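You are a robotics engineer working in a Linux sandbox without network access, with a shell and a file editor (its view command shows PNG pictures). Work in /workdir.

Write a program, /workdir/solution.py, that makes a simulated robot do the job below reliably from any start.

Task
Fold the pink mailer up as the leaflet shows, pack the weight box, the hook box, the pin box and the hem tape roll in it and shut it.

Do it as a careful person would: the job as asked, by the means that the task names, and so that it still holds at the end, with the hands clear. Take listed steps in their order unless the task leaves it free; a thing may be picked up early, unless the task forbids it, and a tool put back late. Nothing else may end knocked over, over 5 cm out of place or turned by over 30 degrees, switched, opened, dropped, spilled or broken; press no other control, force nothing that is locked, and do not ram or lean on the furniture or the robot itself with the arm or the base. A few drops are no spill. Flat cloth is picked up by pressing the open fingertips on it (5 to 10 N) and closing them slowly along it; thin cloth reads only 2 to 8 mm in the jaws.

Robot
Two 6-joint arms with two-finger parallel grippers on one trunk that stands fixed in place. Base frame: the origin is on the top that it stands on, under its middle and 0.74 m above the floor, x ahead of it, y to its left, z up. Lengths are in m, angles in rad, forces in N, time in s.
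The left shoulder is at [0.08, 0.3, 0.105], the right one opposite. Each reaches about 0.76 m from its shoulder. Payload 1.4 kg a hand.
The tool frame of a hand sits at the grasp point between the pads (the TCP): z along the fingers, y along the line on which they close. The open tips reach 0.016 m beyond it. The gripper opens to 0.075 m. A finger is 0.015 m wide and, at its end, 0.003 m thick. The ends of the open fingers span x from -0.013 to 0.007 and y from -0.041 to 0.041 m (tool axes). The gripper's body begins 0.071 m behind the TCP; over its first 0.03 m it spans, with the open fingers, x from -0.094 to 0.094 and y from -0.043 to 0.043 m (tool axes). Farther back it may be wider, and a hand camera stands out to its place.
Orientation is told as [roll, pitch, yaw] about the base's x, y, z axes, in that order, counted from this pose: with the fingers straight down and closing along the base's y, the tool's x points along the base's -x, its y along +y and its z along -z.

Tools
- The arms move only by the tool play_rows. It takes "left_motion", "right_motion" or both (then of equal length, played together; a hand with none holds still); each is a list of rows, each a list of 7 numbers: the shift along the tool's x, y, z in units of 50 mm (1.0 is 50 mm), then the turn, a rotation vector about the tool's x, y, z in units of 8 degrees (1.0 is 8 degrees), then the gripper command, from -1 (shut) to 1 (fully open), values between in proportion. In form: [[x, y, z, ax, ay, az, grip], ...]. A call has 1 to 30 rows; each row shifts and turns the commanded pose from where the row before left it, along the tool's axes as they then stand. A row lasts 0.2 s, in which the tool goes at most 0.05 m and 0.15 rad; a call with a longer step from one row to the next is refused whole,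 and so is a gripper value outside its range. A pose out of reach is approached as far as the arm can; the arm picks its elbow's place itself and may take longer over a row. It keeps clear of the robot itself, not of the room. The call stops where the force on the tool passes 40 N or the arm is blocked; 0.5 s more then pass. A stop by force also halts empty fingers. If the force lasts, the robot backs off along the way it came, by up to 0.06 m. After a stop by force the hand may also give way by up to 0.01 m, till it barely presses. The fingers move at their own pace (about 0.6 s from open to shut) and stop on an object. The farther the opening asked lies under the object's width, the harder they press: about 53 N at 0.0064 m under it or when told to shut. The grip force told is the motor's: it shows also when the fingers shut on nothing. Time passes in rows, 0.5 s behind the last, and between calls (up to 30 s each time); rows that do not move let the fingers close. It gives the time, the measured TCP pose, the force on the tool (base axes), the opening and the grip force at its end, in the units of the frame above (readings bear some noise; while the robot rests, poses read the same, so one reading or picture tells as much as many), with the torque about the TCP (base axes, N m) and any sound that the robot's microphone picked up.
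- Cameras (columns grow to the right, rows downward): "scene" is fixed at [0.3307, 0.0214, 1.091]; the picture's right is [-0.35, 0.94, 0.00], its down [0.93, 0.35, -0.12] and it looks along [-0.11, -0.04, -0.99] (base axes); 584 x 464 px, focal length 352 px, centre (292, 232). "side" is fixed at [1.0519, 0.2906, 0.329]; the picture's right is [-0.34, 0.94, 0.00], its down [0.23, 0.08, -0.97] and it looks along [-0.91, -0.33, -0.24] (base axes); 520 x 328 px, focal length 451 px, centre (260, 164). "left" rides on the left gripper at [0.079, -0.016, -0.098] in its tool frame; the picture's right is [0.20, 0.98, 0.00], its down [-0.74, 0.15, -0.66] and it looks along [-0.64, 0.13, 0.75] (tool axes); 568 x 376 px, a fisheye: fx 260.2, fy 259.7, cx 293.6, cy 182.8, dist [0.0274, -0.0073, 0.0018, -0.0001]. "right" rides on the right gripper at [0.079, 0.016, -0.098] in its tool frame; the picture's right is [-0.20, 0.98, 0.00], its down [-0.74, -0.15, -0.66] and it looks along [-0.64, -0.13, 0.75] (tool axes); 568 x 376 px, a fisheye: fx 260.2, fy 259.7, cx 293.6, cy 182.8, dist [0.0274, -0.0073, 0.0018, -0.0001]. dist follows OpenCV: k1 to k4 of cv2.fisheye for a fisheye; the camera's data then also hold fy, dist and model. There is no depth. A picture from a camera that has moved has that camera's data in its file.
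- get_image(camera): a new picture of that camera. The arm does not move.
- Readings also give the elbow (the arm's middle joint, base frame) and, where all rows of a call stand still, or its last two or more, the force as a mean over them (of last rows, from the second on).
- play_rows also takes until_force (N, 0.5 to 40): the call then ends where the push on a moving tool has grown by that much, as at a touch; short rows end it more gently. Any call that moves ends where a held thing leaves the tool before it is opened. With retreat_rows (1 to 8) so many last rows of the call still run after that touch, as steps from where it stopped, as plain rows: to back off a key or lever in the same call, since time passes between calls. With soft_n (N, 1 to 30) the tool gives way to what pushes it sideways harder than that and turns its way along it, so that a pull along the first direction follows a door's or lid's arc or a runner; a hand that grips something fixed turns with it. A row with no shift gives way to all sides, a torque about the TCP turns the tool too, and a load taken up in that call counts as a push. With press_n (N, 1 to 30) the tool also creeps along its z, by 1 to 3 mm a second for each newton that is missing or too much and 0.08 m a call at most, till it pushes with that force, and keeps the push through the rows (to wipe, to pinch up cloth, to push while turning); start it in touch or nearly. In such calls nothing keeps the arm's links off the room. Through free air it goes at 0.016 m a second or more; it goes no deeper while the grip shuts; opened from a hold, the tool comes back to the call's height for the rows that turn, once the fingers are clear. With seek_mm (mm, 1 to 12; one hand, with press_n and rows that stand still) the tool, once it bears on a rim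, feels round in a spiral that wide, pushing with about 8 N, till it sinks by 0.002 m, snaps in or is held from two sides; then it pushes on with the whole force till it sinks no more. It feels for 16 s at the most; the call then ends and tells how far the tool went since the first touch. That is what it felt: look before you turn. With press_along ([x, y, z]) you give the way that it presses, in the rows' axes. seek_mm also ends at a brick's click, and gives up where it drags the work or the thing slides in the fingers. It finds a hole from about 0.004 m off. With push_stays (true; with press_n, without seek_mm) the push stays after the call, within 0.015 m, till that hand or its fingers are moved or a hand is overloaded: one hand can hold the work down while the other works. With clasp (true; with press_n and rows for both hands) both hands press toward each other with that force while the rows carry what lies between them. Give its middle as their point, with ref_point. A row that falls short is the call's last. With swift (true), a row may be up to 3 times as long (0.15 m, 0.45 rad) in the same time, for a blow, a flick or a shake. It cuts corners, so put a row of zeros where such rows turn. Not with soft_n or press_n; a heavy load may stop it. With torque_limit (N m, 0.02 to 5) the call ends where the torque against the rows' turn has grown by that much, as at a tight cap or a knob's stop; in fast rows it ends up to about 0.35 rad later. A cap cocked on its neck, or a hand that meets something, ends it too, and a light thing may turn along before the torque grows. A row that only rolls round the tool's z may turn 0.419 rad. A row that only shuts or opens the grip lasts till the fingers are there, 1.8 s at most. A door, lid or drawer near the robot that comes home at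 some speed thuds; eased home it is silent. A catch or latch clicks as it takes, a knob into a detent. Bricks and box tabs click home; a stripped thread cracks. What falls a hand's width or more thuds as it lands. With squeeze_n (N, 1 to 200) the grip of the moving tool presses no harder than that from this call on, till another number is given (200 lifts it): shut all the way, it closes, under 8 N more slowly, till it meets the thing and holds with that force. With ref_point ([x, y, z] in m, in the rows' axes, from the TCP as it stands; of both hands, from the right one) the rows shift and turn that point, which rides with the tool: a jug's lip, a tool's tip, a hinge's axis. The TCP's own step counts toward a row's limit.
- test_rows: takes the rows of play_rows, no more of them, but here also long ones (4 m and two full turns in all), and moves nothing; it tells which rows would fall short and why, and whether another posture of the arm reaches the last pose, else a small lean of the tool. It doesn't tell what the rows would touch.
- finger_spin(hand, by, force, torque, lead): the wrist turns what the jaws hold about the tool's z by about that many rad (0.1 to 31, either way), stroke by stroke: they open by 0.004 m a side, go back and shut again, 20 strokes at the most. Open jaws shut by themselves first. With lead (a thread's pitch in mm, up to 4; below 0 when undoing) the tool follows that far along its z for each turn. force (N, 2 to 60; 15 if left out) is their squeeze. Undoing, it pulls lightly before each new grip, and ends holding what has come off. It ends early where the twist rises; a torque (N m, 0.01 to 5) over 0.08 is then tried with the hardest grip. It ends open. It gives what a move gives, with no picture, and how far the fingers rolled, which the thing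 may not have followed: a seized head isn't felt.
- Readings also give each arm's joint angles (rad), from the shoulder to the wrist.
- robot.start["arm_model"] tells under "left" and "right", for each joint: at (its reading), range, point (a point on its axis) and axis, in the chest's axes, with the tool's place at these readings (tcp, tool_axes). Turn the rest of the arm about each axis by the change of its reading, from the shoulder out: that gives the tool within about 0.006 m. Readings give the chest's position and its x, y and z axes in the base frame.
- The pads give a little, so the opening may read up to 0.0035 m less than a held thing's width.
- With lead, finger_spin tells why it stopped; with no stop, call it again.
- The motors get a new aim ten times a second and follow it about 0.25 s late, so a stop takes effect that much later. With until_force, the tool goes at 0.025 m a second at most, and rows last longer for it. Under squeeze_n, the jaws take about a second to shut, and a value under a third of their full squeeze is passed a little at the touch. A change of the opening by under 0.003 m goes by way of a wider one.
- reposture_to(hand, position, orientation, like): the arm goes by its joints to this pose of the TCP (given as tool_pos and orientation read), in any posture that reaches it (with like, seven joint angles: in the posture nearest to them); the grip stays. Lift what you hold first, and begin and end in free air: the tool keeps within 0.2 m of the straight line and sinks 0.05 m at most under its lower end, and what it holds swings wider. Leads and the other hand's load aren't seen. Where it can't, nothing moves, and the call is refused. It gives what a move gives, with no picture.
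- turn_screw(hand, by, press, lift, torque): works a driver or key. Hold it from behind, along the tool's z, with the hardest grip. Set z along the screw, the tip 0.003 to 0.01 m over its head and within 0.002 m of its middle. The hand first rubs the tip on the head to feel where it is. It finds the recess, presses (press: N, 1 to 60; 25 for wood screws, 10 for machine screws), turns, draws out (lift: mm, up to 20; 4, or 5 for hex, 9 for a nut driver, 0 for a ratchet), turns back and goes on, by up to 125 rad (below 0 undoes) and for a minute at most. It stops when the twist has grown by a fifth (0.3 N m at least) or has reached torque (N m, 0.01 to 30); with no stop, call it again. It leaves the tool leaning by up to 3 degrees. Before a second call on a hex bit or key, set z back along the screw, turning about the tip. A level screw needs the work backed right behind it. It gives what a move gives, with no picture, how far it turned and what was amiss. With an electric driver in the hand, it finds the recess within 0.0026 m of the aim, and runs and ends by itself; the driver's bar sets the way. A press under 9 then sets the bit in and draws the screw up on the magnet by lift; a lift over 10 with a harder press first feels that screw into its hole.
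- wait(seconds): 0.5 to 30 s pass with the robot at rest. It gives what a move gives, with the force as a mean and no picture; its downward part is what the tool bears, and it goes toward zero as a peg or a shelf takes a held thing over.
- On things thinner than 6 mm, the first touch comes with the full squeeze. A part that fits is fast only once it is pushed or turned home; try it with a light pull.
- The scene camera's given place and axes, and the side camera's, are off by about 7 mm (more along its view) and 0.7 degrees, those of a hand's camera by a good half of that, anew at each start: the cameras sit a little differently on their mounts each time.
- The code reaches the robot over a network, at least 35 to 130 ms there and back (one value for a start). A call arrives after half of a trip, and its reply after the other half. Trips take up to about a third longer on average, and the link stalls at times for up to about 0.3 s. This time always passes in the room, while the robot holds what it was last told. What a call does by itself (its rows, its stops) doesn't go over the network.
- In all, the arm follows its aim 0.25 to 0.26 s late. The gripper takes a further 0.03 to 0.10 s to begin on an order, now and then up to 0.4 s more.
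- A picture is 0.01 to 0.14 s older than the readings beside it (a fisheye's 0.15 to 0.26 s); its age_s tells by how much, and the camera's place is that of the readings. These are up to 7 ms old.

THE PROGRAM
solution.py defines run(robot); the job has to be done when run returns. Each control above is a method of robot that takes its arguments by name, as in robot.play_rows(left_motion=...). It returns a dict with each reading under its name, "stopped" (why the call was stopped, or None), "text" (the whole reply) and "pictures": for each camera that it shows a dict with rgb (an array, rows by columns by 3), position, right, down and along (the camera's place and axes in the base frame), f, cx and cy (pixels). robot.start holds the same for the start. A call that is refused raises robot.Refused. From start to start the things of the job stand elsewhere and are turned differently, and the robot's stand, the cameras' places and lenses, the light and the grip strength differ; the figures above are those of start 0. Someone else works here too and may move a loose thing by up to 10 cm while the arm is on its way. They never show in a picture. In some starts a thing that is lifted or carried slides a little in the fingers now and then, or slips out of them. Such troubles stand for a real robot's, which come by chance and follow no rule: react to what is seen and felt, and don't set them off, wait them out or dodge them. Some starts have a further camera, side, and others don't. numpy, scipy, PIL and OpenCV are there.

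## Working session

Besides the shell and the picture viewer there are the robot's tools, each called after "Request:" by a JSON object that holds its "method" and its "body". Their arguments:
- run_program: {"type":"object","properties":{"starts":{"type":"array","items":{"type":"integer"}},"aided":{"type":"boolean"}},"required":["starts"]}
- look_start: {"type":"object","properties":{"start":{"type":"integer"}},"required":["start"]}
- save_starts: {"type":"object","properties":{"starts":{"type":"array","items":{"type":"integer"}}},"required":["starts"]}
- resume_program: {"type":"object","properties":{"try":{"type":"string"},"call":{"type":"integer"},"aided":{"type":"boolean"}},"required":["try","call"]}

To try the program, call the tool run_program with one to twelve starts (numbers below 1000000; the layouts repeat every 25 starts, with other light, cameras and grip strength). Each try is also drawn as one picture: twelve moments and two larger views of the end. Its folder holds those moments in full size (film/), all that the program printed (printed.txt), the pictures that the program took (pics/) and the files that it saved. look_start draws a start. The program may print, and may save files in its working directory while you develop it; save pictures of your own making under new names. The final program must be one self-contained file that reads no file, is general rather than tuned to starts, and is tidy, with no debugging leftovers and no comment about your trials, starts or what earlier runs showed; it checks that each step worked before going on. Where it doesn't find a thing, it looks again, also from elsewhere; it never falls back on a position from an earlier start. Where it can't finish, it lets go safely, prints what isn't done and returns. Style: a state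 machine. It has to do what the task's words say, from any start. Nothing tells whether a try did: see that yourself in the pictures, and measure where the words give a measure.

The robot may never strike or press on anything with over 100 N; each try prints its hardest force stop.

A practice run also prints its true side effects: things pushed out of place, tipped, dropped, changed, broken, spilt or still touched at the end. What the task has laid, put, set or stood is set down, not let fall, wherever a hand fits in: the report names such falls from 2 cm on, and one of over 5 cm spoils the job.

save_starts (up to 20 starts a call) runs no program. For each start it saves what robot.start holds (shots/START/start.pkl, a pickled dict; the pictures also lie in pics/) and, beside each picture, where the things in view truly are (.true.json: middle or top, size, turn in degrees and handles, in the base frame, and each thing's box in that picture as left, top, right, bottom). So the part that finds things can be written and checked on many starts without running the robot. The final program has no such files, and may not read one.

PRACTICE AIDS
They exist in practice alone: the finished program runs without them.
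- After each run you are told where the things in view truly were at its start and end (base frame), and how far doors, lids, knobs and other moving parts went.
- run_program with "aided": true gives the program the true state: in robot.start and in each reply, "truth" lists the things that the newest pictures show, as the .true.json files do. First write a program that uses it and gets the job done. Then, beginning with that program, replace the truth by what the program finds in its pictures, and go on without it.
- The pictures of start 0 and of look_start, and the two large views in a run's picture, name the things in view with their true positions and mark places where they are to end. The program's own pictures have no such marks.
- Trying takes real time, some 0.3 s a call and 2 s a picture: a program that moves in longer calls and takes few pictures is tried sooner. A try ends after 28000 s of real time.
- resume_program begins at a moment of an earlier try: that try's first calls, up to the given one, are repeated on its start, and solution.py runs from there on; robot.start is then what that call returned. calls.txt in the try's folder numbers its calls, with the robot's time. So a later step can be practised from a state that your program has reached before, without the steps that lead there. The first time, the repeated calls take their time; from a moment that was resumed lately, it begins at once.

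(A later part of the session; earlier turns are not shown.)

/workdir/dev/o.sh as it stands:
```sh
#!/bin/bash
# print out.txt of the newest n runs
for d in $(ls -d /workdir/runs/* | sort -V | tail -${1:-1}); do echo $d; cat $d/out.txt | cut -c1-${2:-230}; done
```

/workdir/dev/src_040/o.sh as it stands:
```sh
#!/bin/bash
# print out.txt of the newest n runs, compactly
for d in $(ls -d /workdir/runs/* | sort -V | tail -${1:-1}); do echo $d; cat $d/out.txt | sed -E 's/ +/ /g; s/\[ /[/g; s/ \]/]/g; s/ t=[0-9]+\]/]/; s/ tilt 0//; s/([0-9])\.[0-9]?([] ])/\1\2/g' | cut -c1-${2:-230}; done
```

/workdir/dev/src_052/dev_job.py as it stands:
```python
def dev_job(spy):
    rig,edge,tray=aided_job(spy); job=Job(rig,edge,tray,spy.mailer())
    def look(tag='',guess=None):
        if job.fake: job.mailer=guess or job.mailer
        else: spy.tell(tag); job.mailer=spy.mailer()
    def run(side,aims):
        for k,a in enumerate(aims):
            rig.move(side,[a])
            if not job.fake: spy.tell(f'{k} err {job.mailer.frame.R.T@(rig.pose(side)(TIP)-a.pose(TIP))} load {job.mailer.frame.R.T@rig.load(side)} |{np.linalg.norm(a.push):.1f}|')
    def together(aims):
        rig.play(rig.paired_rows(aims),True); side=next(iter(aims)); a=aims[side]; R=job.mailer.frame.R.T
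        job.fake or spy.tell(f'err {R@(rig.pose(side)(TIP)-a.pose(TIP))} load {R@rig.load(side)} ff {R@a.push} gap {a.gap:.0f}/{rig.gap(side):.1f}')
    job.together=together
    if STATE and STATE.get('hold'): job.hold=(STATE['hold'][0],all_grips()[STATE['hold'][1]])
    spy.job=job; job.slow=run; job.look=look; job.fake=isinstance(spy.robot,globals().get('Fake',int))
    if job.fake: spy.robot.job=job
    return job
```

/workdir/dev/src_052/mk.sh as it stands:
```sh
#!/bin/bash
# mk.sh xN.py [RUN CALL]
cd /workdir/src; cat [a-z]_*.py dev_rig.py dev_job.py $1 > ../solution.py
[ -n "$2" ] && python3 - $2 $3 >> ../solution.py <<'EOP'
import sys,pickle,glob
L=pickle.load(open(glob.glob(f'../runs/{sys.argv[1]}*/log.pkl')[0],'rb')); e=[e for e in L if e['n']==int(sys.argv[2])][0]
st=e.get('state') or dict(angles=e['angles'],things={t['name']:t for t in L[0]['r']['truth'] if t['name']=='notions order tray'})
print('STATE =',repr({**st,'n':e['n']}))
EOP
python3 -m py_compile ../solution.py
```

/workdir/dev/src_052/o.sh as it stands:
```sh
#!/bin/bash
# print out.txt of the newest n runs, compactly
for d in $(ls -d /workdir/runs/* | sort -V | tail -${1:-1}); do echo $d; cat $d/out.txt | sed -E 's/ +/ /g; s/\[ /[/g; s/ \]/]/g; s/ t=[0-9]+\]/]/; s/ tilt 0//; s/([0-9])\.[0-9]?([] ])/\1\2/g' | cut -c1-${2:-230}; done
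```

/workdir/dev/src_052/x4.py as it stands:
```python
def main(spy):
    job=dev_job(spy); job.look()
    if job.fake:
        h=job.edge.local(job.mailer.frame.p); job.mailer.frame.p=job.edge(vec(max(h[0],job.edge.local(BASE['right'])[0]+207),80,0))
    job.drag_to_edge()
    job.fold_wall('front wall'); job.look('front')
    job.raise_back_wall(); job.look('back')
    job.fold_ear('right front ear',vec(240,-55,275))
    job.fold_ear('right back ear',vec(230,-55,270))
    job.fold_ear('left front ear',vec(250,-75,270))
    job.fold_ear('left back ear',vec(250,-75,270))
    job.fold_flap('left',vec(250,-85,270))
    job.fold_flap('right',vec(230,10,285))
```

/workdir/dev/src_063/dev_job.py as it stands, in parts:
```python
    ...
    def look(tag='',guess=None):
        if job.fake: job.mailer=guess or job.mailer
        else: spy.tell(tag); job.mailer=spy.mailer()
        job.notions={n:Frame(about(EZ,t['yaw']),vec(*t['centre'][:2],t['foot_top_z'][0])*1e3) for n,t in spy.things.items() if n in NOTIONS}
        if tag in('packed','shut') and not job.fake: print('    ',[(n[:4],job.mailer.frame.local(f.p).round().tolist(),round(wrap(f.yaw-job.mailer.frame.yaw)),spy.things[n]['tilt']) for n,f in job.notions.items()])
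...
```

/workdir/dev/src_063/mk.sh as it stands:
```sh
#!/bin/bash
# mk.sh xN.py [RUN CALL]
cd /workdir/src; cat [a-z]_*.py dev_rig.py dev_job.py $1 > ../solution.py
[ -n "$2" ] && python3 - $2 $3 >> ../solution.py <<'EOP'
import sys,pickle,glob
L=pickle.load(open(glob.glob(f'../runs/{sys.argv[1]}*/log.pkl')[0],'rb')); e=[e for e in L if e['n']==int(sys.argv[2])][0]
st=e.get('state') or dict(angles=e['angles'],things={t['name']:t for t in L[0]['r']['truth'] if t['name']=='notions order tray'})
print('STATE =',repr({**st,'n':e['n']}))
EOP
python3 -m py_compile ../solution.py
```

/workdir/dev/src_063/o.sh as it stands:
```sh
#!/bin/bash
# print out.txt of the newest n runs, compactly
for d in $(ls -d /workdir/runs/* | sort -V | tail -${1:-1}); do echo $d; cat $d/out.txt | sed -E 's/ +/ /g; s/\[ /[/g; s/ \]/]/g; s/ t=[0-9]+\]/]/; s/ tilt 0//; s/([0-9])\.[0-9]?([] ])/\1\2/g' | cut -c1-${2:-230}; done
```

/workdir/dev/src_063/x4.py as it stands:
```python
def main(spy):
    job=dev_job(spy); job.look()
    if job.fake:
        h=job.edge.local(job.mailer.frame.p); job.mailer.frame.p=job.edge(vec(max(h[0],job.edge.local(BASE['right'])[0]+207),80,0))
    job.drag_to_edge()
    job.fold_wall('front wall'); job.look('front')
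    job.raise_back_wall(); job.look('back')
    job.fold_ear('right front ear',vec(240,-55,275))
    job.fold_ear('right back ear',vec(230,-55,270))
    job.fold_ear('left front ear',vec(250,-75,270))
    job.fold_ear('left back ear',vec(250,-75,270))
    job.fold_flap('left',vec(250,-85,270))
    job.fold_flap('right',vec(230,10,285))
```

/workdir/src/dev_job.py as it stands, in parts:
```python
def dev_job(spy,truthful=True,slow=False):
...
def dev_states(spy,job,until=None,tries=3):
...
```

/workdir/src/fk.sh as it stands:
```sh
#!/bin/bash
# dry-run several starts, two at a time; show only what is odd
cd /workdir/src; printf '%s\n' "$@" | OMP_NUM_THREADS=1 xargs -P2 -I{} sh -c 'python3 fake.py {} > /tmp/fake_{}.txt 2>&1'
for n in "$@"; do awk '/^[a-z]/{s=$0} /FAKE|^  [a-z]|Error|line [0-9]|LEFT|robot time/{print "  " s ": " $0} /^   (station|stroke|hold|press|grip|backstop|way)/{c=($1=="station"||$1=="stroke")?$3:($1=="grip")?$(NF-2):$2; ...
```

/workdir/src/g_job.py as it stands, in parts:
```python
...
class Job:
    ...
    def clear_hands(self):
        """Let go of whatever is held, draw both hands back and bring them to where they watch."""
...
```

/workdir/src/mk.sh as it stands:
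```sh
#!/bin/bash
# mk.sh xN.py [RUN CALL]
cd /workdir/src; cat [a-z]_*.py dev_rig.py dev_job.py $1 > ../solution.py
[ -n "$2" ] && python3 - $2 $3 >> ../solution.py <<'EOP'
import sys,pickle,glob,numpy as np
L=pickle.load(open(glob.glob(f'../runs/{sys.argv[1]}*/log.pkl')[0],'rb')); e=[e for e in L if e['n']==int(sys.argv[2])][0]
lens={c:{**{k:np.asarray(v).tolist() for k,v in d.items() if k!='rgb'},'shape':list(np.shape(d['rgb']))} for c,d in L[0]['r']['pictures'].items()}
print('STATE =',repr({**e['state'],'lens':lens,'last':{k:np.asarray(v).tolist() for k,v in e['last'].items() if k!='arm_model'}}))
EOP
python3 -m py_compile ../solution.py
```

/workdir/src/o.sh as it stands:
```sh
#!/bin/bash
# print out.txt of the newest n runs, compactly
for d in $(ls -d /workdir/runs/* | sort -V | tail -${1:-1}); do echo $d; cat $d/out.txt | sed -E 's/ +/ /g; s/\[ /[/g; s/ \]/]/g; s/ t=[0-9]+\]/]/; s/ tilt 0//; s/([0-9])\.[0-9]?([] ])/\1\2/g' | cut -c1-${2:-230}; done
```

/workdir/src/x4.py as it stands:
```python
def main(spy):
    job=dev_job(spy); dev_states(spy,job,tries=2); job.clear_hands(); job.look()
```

Request:
{"method": "run_program", "body": {"starts": [4,0,11,8,6,1], "aided": true}}

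```text
start 4: the program ran to its end; ended at 0 s after 0 calls; force stops 0; side effects: none; picture: runs/064_start4/film.png
truly, at the start (base frame, m): pink mailer middle [0.233, 0.035, 0.002], turned 45.0 degrees; weight box middle [0.544, 0.328, 0.014], turned -137.0 degrees; pink mailer inside top [0.231, 0.038, 0.003], turned 45.0 degrees; hook box middle [0.465, 0.264, 0.015], turned -144.0 degrees; pin box middle [0.593, 0.267, 0.014], turned -139.0 degrees; hem tape roll middle [0.514, 0.202, 0.015], turned -141.0 degrees; pink mailer right inner wall middle [0.376, 0.178, 0.002], turned to 0.0 degrees (shut 90.0, open 0.0); notions order tray middle [0.529, 0.265, 0.005], turned -141.0 degrees; pink mailer right wall top middle [0.351, 0.153, 0.002], turned to 0.0 degrees (shut 90.0, open 0.0); pink mailer right back ear middle [0.253, 0.19, 0.002], turned to 0.0 degrees (shut 90.0, open 0.0); pink mailer right outer wall middle [0.326, 0.128, 0.002], turned to 0.0 degrees (shut 90.0, open 0.0); pink mailer right lid wing middle [0.176, 0.25, 0.002], turned to 0.0 degrees (shut 90.0, open 0.0); pink mailer right front ear middle [0.388, 0.055, 0.002], turned to -0.0 degrees (shut 90.0, open 0.0); pink mailer left front ear middle [0.213, -0.119, 0.002], turned to -0.0 degrees (shut 90.0, open 0.0); pink mailer front wall middle [0.301, -0.033, 0.002], turned to 0.0 degrees (shut 90.0, open 0.0); pink mailer back wall middle [0.165, 0.104, 0.002], turned to -0.0 degrees (shut 90.0, open 0.0)
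truly, at the end (base frame, m): pink mailer middle [0.233, 0.035, 0.002], turned 45.0 degrees; weight box middle [0.544, 0.328, 0.014], turned -137.0 degrees; pink mailer inside top [0.231, 0.038, 0.003], turned 45.0 degrees; hook box middle [0.465, 0.264, 0.015], turned -144.0 degrees; pin box middle [0.593, 0.267, 0.014], turned -139.0 degrees; hem tape roll middle [0.514, 0.202, 0.015], turned -141.0 degrees; pink mailer right inner wall middle [0.376, 0.178, 0.002], turned to 0.0 degrees (shut 90.0, open 0.0); notions order tray middle [0.529, 0.265, 0.005], turned -141.0 degrees; pink mailer right wall top middle [0.351, 0.153, 0.002], turned to 0.0 degrees (shut 90.0, open 0.0); pink mailer right back ear middle [0.253, 0.19, 0.002], turned to 0.0 degrees (shut 90.0, open 0.0); pink mailer right outer wall middle [0.326, 0.128, 0.002], turned to 0.0 degrees (shut 90.0, open 0.0); pink mailer right lid wing middle [0.176, 0.25, 0.002], turned to 0.0 degrees (shut 90.0, open 0.0); pink mailer right front ear middle [0.388, 0.055, 0.002], turned to -0.0 degrees (shut 90.0, open 0.0); pink mailer left front ear middle [0.213, -0.119, 0.002], turned to -0.0 degrees (shut 90.0, open 0.0); pink mailer front wall middle [0.301, -0.033, 0.002], turned to 0.0 degrees (shut 90.0, open 0.0); pink mailer back wall middle [0.165, 0.104, 0.002], turned to -0.0 degrees (shut 90.0, open 0.0)
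truly, parts that move: pink mailer right inner wall turns from 90 (shut) to 0 (open) degrees: 0 at the start, 0 to 0 on the way, 0 at the end; pink mailer right wall top turns from 90 (shut) to 0 (open) degrees: 0 at the start, 0 to 0 on the way, 0 at the end; pink mailer right back ear turns from 90 (shut) to 0 (open) degrees: 0 at the start, 0 to 0 on the way, 0 at the end; pink mailer right outer wall turns from 90 (shut) to 0 (open) degrees: 0 at the start, 0 to 0 on the way, 0 at the end; pink mailer right lid wing turns from 90 (shut) to 0 (open) degrees: 0 at the start, 0 to 0 on the way, 0 at the end; pink mailer right front ear turns from 90 (shut) to 0 (open) degrees: -0 at the start, -0 to -0 on the way, -0 at the end; pink mailer left front ear turns from 90 (shut) to 0 (open) degrees: -0 at the start, -0 to -0 on the way, -0 at the end; pink mailer front wall turns from 90 (shut) to 0 (open) degrees: 0 at the start, 0 to 0 on the way, 0 at the end

start 0: the program ran to its end; ended at 0 s after 0 calls; force stops 0; side effects: none; picture: runs/064_start0/film.png
truly, at the start (base frame, m): pink mailer middle [0.092, -0.106, 0.002], turned 45.0 degrees; weight box middle [0.339, 0.238, 0.014], turned -42.0 degrees; pink mailer inside top [0.089, -0.103, 0.003], turned 45.0 degrees; hook box middle [0.41, 0.164, 0.015], turned -49.0 degrees; pin box middle [0.395, 0.292, 0.014], turned -44.0 degrees; hem tape roll middle [0.466, 0.219, 0.015], turned -46.0 degrees; notions order tray middle [0.402, 0.228, 0.005], turned -46.0 degrees; bobbin cover middle [0.481, 0.403, 0.018], turned 45.0 degrees; thread guide post middle [0.431, 0.445, 0.027], turned 45.0 degrees; bobbin case middle [0.544, 0.332, 0.007], turned 45.0 degrees; pin rack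 middle [0.484, 0.442, 0.009], turned 45.0 degrees; spool felt middle [0.528, 0.45, 0.015], turned 45.0 degrees; spool pin middle [0.481, 0.495, 0.051], turned 45.0 degrees; wound bobbin middle [0.594, 0.382, 0.006], turned 45.0 degrees; hem guide middle [0.629, 0.31, 0.008], turned 45.0 degrees; pink mailer right front ear middle [0.247, -0.086, 0.002], turned to -0.0 degrees (shut 90.0, open 0.0)
truly, at the end (base frame, m): pink mailer middle [0.092, -0.106, 0.002], turned 45.0 degrees; weight box middle [0.339, 0.238, 0.014], turned -42.0 degrees; pink mailer inside top [0.089, -0.103, 0.003], turned 45.0 degrees; hook box middle [0.41, 0.164, 0.015], turned -49.0 degrees; pin box middle [0.395, 0.292, 0.014], turned -44.0 degrees; hem tape roll middle [0.466, 0.219, 0.015], turned -46.0 degrees; notions order tray middle [0.402, 0.228, 0.005], turned -46.0 degrees; bobbin cover middle [0.481, 0.403, 0.018], turned 45.0 degrees; thread guide post middle [0.431, 0.445, 0.027], turned 45.0 degrees; bobbin case middle [0.544, 0.332, 0.007], turned 45.0 degrees; pin rack middle [0.484, 0.442, 0.009], turned 45.0 degrees; spool felt middle [0.528, 0.45, 0.015], turned 45.0 degrees; spool pin middle [0.481, 0.495, 0.051], turned 45.0 degrees; wound bobbin middle [0.594, 0.382, 0.006], turned 45.0 degrees; hem guide middle [0.629, 0.31, 0.008], turned 45.0 degrees; pink mailer right front ear middle [0.247, -0.086, 0.002], turned to -0.0 degrees (shut 90.0, open 0.0)
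truly, parts that move: pink mailer right front ear turns from 90 (shut) to 0 (open) degrees: -0 at the start, -0 to -0 on the way, -0 at the end

start 11: the program ran to its end; ended at 0 s after 0 calls; force stops 0; side effects: none; picture: runs/064_start11/film.png
truly, at the start (base frame, m): pink mailer middle [0.14, 0.09, 0.002], turned 90.0 degrees; weight box middle [0.162, 0.475, 0.014], turned 96.0 degrees; pink mailer inside top [0.136, 0.09, 0.003], turned 90.0 degrees; hook box middle [0.159, 0.577, 0.015], turned 89.0 degrees; pin box middle [0.084, 0.473, 0.014], turned 94.0 degrees; hem tape roll middle [0.08, 0.575, 0.015], turned 92.0 degrees; pink mailer right front ear middle [0.235, 0.214, 0.002], turned to -0.0 degrees (shut 90.0, open 0.0); pink mailer right inner wall middle [0.14, 0.292, 0.002], turned to 0.0 degrees (shut 90.0, open 0.0); pink mailer right wall top middle [0.14, 0.257, 0.002], turned to 0.0 degrees (shut 90.0, open 0.0); pink mailer front wall middle [0.236, 0.09, 0.002], turned to 0.0 degrees (shut 90.0, open 0.0); pink mailer right outer wall middle [0.14, 0.221, 0.002], turned to 0.0 degrees (shut 90.0, open 0.0); pink mailer left front ear middle [0.235, -0.034, 0.002], turned to -0.0 degrees (shut 90.0, open 0.0); pink mailer left inner wall middle [0.14, -0.112, 0.002], turned to 0.0 degrees (shut 90.0, open 0.0); pink mailer left wall top middle [0.14, -0.077, 0.002], turned to 0.0 degrees (shut 90.0, open 0.0); notions order tray middle [0.121, 0.525, 0.005], turned 92.0 degrees; pink mailer right back ear middle [0.045, 0.214, 0.002], turned to 0.0 degrees (shut 90.0, open 0.0)
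truly, at the end (base frame, m): pink mailer middle [0.14, 0.09, 0.002], turned 90.0 degrees; weight box middle [0.162, 0.475, 0.014], turned 96.0 degrees; pink mailer inside top [0.136, 0.09, 0.003], turned 90.0 degrees; hook box middle [0.159, 0.577, 0.015], turned 89.0 degrees; pin box middle [0.084, 0.473, 0.014], turned 94.0 degrees; hem tape roll middle [0.08, 0.575, 0.015], turned 92.0 degrees; pink mailer right front ear middle [0.235, 0.214, 0.002], turned to -0.0 degrees (shut 90.0, open 0.0); pink mailer right inner wall middle [0.14, 0.292, 0.002], turned to 0.0 degrees (shut 90.0, open 0.0); pink mailer right wall top middle [0.14, 0.257, 0.002], turned to 0.0 degrees (shut 90.0, open 0.0); pink mailer front wall middle [0.236, 0.09, 0.002], turned to 0.0 degrees (shut 90.0, open 0.0); pink mailer right outer wall middle [0.14, 0.221, 0.002], turned to 0.0 degrees (shut 90.0, open 0.0); pink mailer left front ear middle [0.235, -0.034, 0.002], turned to -0.0 degrees (shut 90.0, open 0.0); pink mailer left inner wall middle [0.14, -0.112, 0.002], turned to 0.0 degrees (shut 90.0, open 0.0); pink mailer left wall top middle [0.14, -0.077, 0.002], turned to 0.0 degrees (shut 90.0, open 0.0); notions order tray middle [0.121, 0.525, 0.005], turned 92.0 degrees; pink mailer right back ear middle [0.045, 0.214, 0.002], turned to 0.0 degrees (shut 90.0, open 0.0)
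truly, parts that move: pink mailer right front ear turns from 90 (shut) to 0 (open) degrees: -0 at the start, -0 to -0 on the way, -0 at the end; pink mailer right inner wall turns from 90 (shut) to 0 (open) degrees: 0 at the start, 0 to 0 on the way, 0 at the end; pink mailer right wall top turns from 90 (shut) to 0 (open) degrees: 0 at the start, 0 to 0 on the way, 0 at the end; pink mailer front wall turns from 90 (shut) to 0 (open) degrees: 0 at the start, 0 to 0 on the way, 0 at the end; pink mailer right outer wall turns from 90 (shut) to 0 (open) degrees: 0 at the start, 0 to 0 on the way, 0 at the end; pink mailer left front ear turns from 90 (shut) to 0 (open) degrees: -0 at the start, -0 to -0 on the way, -0 at the end; pink mailer left inner wall turns from 90 (shut) to 0 (open) degrees: 0 at the start, 0 to 0 on the way, 0 at the end; pink mailer left wall top turns from 90 (shut) to 0 (open) degrees: 0 at the start, 0 to 0 on the way, 0 at the end

start 8: the program ran to its end; ended at 0 s after 0 calls; force stops 0; side effects: none; picture: runs/064_start8/film.png
truly, at the start (base frame, m): pink mailer middle [0.127, -0.141, 0.002], turned 45.0 degrees; weight box middle [0.388, 0.194, 0.014], turned 149.0 degrees; pink mailer inside top [0.124, -0.139, 0.003], turned 45.0 degrees; hook box middle [0.304, 0.253, 0.015], turned 142.0 degrees; pin box middle [0.343, 0.13, 0.014], turned 147.0 degrees; hem tape roll middle [0.259, 0.188, 0.015], turned 145.0 degrees; thread guide post middle [0.467, 0.41, 0.027], turned 45.0 degrees; notions order tray middle [0.324, 0.191, 0.005], turned 145.0 degrees; bobbin cover middle [0.516, 0.368, 0.018], turned 45.0 degrees; pin rack middle [0.52, 0.407, 0.009], turned 45.0 degrees; bobbin case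 middle [0.58, 0.297, 0.007], turned 45.0 degrees; spool pin middle [0.516, 0.46, 0.051], turned 45.0 degrees; spool felt middle [0.563, 0.414, 0.015], turned 45.0 degrees; pink mailer right front ear middle [0.282, -0.121, 0.002], turned to -0.0 degrees (shut 90.0, open 0.0); pink mailer front wall middle [0.195, -0.209, 0.002], turned to 0.0 degrees (shut 90.0, open 0.0); wound bobbin middle [0.629, 0.346, 0.006], turned 45.0 degrees
truly, at the end (base frame, m): pink mailer middle [0.127, -0.141, 0.002], turned 45.0 degrees; weight box middle [0.388, 0.194, 0.014], turned 149.0 degrees; pink mailer inside top [0.124, -0.139, 0.003], turned 45.0 degrees; hook box middle [0.304, 0.253, 0.015], turned 142.0 degrees; pin box middle [0.343, 0.13, 0.014], turned 147.0 degrees; hem tape roll middle [0.259, 0.188, 0.015], turned 145.0 degrees; thread guide post middle [0.467, 0.41, 0.027], turned 45.0 degrees; notions order tray middle [0.324, 0.191, 0.005], turned 145.0 degrees; bobbin cover middle [0.516, 0.368, 0.018], turned 45.0 degrees; pin rack middle [0.52, 0.407, 0.009], turned 45.0 degrees; bobbin case middle [0.58, 0.297, 0.007], turned 45.0 degrees; spool pin middle [0.516, 0.46, 0.051], turned 45.0 degrees; spool felt middle [0.563, 0.414, 0.015], turned 45.0 degrees; pink mailer right front ear middle [0.282, -0.121, 0.002], turned to -0.0 degrees (shut 90.0, open 0.0); pink mailer front wall middle [0.195, -0.209, 0.002], turned to 0.0 degrees (shut 90.0, open 0.0); wound bobbin middle [0.629, 0.346, 0.006], turned 45.0 degrees
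truly, parts that move: pink mailer right front ear turns from 90 (shut) to 0 (open) degrees: -0 at the start, -0 to -0 on the way, -0 at the end; pink mailer front wall turns from 90 (shut) to 0 (open) degrees: 0 at the start, 0 to 0 on the way, 0 at the end

start 6: the program ran to its end; ended at 0 s after 0 calls; force stops 0; side effects: none; picture: runs/064_start6/film.png
truly, at the start (base frame, m): pink mailer middle [0.163, -0.035, 0.002], turned 45.0 degrees; weight box middle [0.377, 0.382, 0.014], turned -78.0 degrees; pink mailer inside top [0.16, -0.033, 0.003], turned 45.0 degrees; hook box middle [0.391, 0.281, 0.015], turned -85.0 degrees; pin box middle [0.454, 0.393, 0.014], turned -80.0 degrees; hem tape roll middle [0.469, 0.292, 0.015], turned -82.0 degrees; notions order tray middle [0.422, 0.337, 0.005], turned -82.0 degrees; pink mailer right inner wall middle [0.306, 0.108, 0.002], turned to 0.0 degrees (shut 90.0, open 0.0); bobbin cover middle [0.552, 0.474, 0.018], turned 45.0 degrees; thread guide post middle [0.502, 0.516, 0.027], turned 45.0 degrees; bobbin case middle [0.615, 0.403, 0.007], turned 45.0 degrees; pink mailer right wall top middle [0.281, 0.083, 0.002], turned to 0.0 degrees (shut 90.0, open 0.0); pink mailer front wall middle [0.231, -0.103, 0.002], turned to 0.0 degrees (shut 90.0, open 0.0); pin rack middle [0.555, 0.513, 0.009], turned 45.0 degrees; pink mailer left front ear middle [0.143, -0.19, 0.002], turned to -0.0 degrees (shut 90.0, open 0.0); pink mailer right outer wall middle [0.255, 0.057, 0.002], turned to 0.0 degrees (shut 90.0, open 0.0)
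truly, at the end (base frame, m): pink mailer middle [0.163, -0.035, 0.002], turned 45.0 degrees; weight box middle [0.377, 0.382, 0.014], turned -78.0 degrees; pink mailer inside top [0.16, -0.033, 0.003], turned 45.0 degrees; hook box middle [0.391, 0.281, 0.015], turned -85.0 degrees; pin box middle [0.454, 0.393, 0.014], turned -80.0 degrees; hem tape roll middle [0.469, 0.292, 0.015], turned -82.0 degrees; notions order tray middle [0.422, 0.337, 0.005], turned -82.0 degrees; pink mailer right inner wall middle [0.306, 0.108, 0.002], turned to 0.0 degrees (shut 90.0, open 0.0); bobbin cover middle [0.552, 0.474, 0.018], turned 45.0 degrees; thread guide post middle [0.502, 0.516, 0.027], turned 45.0 degrees; bobbin case middle [0.615, 0.403, 0.007], turned 45.0 degrees; pink mailer right wall top middle [0.281, 0.083, 0.002], turned to 0.0 degrees (shut 90.0, open 0.0); pink mailer front wall middle [0.231, -0.103, 0.002], turned to 0.0 degrees (shut 90.0, open 0.0); pin rack middle [0.555, 0.513, 0.009], turned 45.0 degrees; pink mailer left front ear middle [0.143, -0.19, 0.002], turned to -0.0 degrees (shut 90.0, open 0.0); pink mailer right outer wall middle [0.255, 0.057, 0.002], turned to 0.0 degrees (shut 90.0, open 0.0)
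truly, parts that move: pink mailer right inner wall turns from 90 (shut) to 0 (open) degrees: 0 at the start, 0 to 0 on the way, 0 at the end; pink mailer right wall top turns from 90 (shut) to 0 (open) degrees: 0 at the start, 0 to 0 on the way, 0 at the end; pink mailer front wall turns from 90 (shut) to 0 (open) degrees: 0 at the start, 0 to 0 on the way, 0 at the end; pink mailer left front ear turns from 90 (shut) to 0 (open) degrees: -0 at the start, -0 to -0 on the way, -0 at the end; pink mailer right outer wall turns from 90 (shut) to 0 (open) degrees: 0 at the start, 0 to 0 on the way, 0 at the end

start 1: the program ran to its end; ended at 0 s after 0 calls; force stops 0; side effects: none; picture: runs/064_start1/film.png
truly, at the start (base frame, m): pink mailer middle [0.127, -0.071, 0.002], turned 45.0 degrees; weight box middle [0.376, 0.249, 0.014], turned 64.0 degrees; pink mailer inside top [0.124, -0.068, 0.003], turned 45.0 degrees; hook box middle [0.427, 0.337, 0.015], turned 57.0 degrees; pin box middle [0.309, 0.288, 0.014], turned 62.0 degrees; hem tape roll middle [0.359, 0.377, 0.015], turned 60.0 degrees; notions order tray middle [0.368, 0.313, 0.005], turned 60.0 degrees; bobbin cover middle [0.516, 0.438, 0.018], turned 45.0 degrees; thread guide post middle [0.467, 0.481, 0.027], turned 45.0 degrees; bobbin case middle [0.58, 0.368, 0.007], turned 45.0 degrees; pin rack middle [0.52, 0.477, 0.009], turned 45.0 degrees; spool felt middle [0.563, 0.485, 0.015], turned 45.0 degrees; spool pin middle [0.516, 0.53, 0.051], turned 45.0 degrees; pink mailer right inner wall middle [0.27, 0.072, 0.002], turned to 0.0 degrees (shut 90.0, open 0.0); pink mailer front wall middle [0.195, -0.139, 0.002], turned to 0.0 degrees (shut 90.0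, open 0.0); hem guide middle [0.664, 0.346, 0.008], turned 45.0 degrees
truly, at the end (base frame, m): pink mailer middle [0.127, -0.071, 0.002], turned 45.0 degrees; weight box middle [0.376, 0.249, 0.014], turned 64.0 degrees; pink mailer inside top [0.124, -0.068, 0.003], turned 45.0 degrees; hook box middle [0.427, 0.337, 0.015], turned 57.0 degrees; pin box middle [0.309, 0.288, 0.014], turned 62.0 degrees; hem tape roll middle [0.359, 0.377, 0.015], turned 60.0 degrees; notions order tray middle [0.368, 0.313, 0.005], turned 60.0 degrees; bobbin cover middle [0.516, 0.438, 0.018], turned 45.0 degrees; thread guide post middle [0.467, 0.481, 0.027], turned 45.0 degrees; bobbin case middle [0.58, 0.368, 0.007], turned 45.0 degrees; pin rack middle [0.52, 0.477, 0.009], turned 45.0 degrees; spool felt middle [0.563, 0.485, 0.015], turned 45.0 degrees; spool pin middle [0.516, 0.53, 0.051], turned 45.0 degrees; pink mailer right inner wall middle [0.27, 0.072, 0.002], turned to 0.0 degrees (shut 90.0, open 0.0); pink mailer front wall middle [0.195, -0.139, 0.002], turned to 0.0 degrees (shut 90.0, open 0.0); hem guide middle [0.664, 0.346, 0.008], turned 45.0 degrees
truly, parts that move: pink mailer right inner wall turns from 90 (shut) to 0 (open) degrees: 0 at the start, 0 to 0 on the way, 0 at the end; pink mailer front wall turns from 90 (shut) to 0 (open) degrees: 0 at the start, 0 to 0 on the way, 0 at the end
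```

```bash
cd /workdir/src; ./o.sh 1
```

```text
/workdir/runs/064_start11
survey the table
 @ 0 0 0
Traceback (most recent call last):
 File "solution.py", line 2184, in run
 main(spy)
 ~~~~^^^^^
 File "solution.py", line 2254, in main
 job=dev_job(spy); dev_states(spy,job,tries=2); job.clear_hands(); job.look()
 ~~~~~~~~~~^^^^^^^^^^^^^^^^^
 File "solution.py", line 2250, in dev_states
 left=work_through(job,states[:until],tries); print('LEFT',[s.name for s in left][:1])
 File "solution.py", line 2116, in work_through
 state.act()
 ~~~~~~~~~^^
 File "solution.py", line 2245, in act
 if hasattr(spy.robot,'T') and s.tries==1: spy.robot.keep(spy)
 ~~~~~~~~~~~~~~^^^^^
TypeError: Robot.__getattr__.<locals>.call() takes 0 positional arguments but 1 was given
```

```bash
cd /workdir/src; sed -i "s/hasattr(spy.robot,'T')/type(spy.robot).__name__=='Fake'/g" dev_job.py; grep -n "Fake" dev_job.py | cut -c1-150; cat > x5.py <<'EOF'
def main(spy):
    job=dev_job(spy); dev_states(spy,job,until=2,tries=1); job.clear_hands(); job.look()
EOF
./mk.sh x5.py; ./fk.sh 11
```

```text
2:    job=spy.job=Job(spy); rig,eyes=job.rig,job.eyes; fake=isinstance(spy.robot,globals().get('Fake',int))
57:            if type(spy.robot).__name__=='Fake' and s.tries==1: spy.robot.keep(spy)
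63:    if 'pink mailer' in spy.things and not type(spy.robot).__name__=='Fake':
 fold up the front wall: press 222 222 24>-30 c20
 fold up the front wall: FAKE: robot gap 30, table gap 4 ('both', 5, 8, [[203.0, 156.0, -18.0], [230.0, 90.0, -19.0]]) ['raise_front_wall', 'fold_wall
 fold up the front wall: LEFT []
 fold up the front wall: 11 robot time 117 cpu 6.6
```

Request:
{"method": "run_program", "body": {"starts": [11], "aided": true}}

```text
start 11: the program ran to its end; ended at 141 s after 84 calls; force stops 0; side effects: none; picture: runs/065_start11/film.png
truly, at the start (base frame, m): pink mailer middle [0.14, 0.09, 0.002], turned 90.0 degrees; weight box middle [0.162, 0.475, 0.014], turned 96.0 degrees; pink mailer inside top [0.136, 0.09, 0.003], turned 90.0 degrees; hook box middle [0.159, 0.577, 0.015], turned 89.0 degrees; pin box middle [0.084, 0.473, 0.014], turned 94.0 degrees; hem tape roll middle [0.08, 0.575, 0.015], turned 92.0 degrees; pink mailer right front ear middle [0.235, 0.214, 0.002], turned to -0.0 degrees (shut 90.0, open 0.0); pink mailer right inner wall middle [0.14, 0.292, 0.002], turned to 0.0 degrees (shut 90.0, open 0.0); pink mailer right wall top middle [0.14, 0.257, 0.002], turned to 0.0 degrees (shut 90.0, open 0.0); pink mailer front wall middle [0.236, 0.09, 0.002], turned to 0.0 degrees (shut 90.0, open 0.0); pink mailer right outer wall middle [0.14, 0.221, 0.002], turned to 0.0 degrees (shut 90.0, open 0.0); pink mailer left front ear middle [0.235, -0.034, 0.002], turned to -0.0 degrees (shut 90.0, open 0.0); pink mailer left inner wall middle [0.14, -0.112, 0.002], turned to 0.0 degrees (shut 90.0, open 0.0); pink mailer left wall top middle [0.14, -0.077, 0.002], turned to 0.0 degrees (shut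 90.0, open 0.0); notions order tray middle [0.121, 0.525, 0.005], turned 92.0 degrees; pink mailer right back ear middle [0.045, 0.214, 0.002], turned to 0.0 degrees (shut 90.0, open 0.0)
truly, at the end (base frame, m): pink mailer middle [0.236, 0.084, 0.002], turned 89.0 degrees; weight box middle [0.162, 0.475, 0.014], turned 96.0 degrees; pink mailer inside top [0.232, 0.084, 0.003], turned 89.0 degrees; hook box middle [0.159, 0.577, 0.015], turned 89.0 degrees; pin box middle [0.084, 0.473, 0.014], turned 94.0 degrees; hem tape roll middle [0.08, 0.575, 0.015], turned 92.0 degrees; pink mailer right front ear middle [0.318, 0.199, 0.034], turned to -43.7 degrees (shut 90.0, open 0.0); pink mailer right inner wall middle [0.239, 0.286, 0.002], turned to -0.0 degrees (shut 90.0, open 0.0); pink mailer right wall top middle [0.238, 0.251, 0.002], turned to -0.0 degrees (shut 90.0, open 0.0); pink mailer right outer wall middle [0.238, 0.215, 0.002], turned to 0.0 degrees (shut 90.0, open 0.0); pink mailer front wall middle [0.297, 0.083, 0.034], turned to 95.4 degrees (shut 90.0, open 0.0); pink mailer left inner wall middle [0.233, -0.118, 0.002], turned to 0.0 degrees (shut 90.0, open 0.0); pink mailer right back ear middle [0.142, 0.209, 0.002], turned to 0.0 degrees (shut 90.0, open 0.0); pink mailer left wall top middle [0.233, -0.083, 0.002], turned to 0.0 degrees (shut 90.0, open 0.0); pink mailer left front ear middle [0.315, -0.033, 0.034], turned to -43.7 degrees (shut 90.0, open 0.0); pink mailer left outer wall middle [0.234, -0.047, 0.002], turned to 0.1 degrees (shut 90.0, open 0.0)
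truly, parts that move: pink mailer right front ear turns from 90 (shut) to 0 (open) degrees: -0 at the start, -77.9 to -0 on the way, -43.7 at the end; pink mailer right inner wall turns from 90 (shut) to 0 (open) degrees: 0 at the start, 0 to 0 on the way, -0 at the end; pink mailer right wall top turns from 90 (shut) to 0 (open) degrees: 0 at the start, 0 to 0 on the way, -0 at the end; pink mailer front wall turns from 90 (shut) to 0 (open) degrees: 0 at the start, 0 to 161 on the way, 95.4 at the end; pink mailer right outer wall turns from 90 (shut) to 0 (open) degrees: 0 at the start, 0 to 0.1 on the way, 0 at the end; pink mailer left front ear turns from 90 (shut) to 0 (open) degrees: -0 at the start, -77.9 to -0 on the way, -43.7 at the end; pink mailer left inner wall turns from 90 (shut) to 0 (open) degrees: 0 at the start, 0 to 0 on the way, 0 at the end; pink mailer left wall top turns from 90 (shut) to 0 (open) degrees: 0 at the start, 0 to 0 on the way, 0 at the end
```

```bash
cd /workdir/src; ./o.sh 1
```

```text
/workdir/runs/065_start11
survey the table
 @ 0 0 0
 gauge [0 -2] -0 edges 30 0.71 [0, 0, 1, -1, -1, 0] [0, 1, 0, 0, 2, -1]
fold up the front wall
 @ 1 42 69
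 stroke left 1 0 0 12>-150 c90 | 12>-90 c89
 press 68 68 24>-60 c40
 stroke right 30 0 0 3 2 1 0 0 1 3 3 2 0 0 0 48>125 c107 | 60>134 c96 | 60>134 c140 | 60>134 c-179 | 36>134 c-168 | 36>134 c-147 | 36>134 c-168 | 48>125 c-165 | 36>111 c-171
 [78] [236, 84] 89 fw=95 rfe=-44
LEFT []
 [78] END [236, 84] 89 fw=95 lfe=-44 rfe=-44
 [('weig', [390, 81, 14], 0), ('hook', [492, 86, 15], 0), ('pin ', [386, 159, 14], 0), ('hem ', [488, 165, 15], 0)]
 [84] [236, 84] 89 lfe=-44
```

```bash
cd /workdir/src; ./mk.sh x4.py
```

```text
(no output)
```

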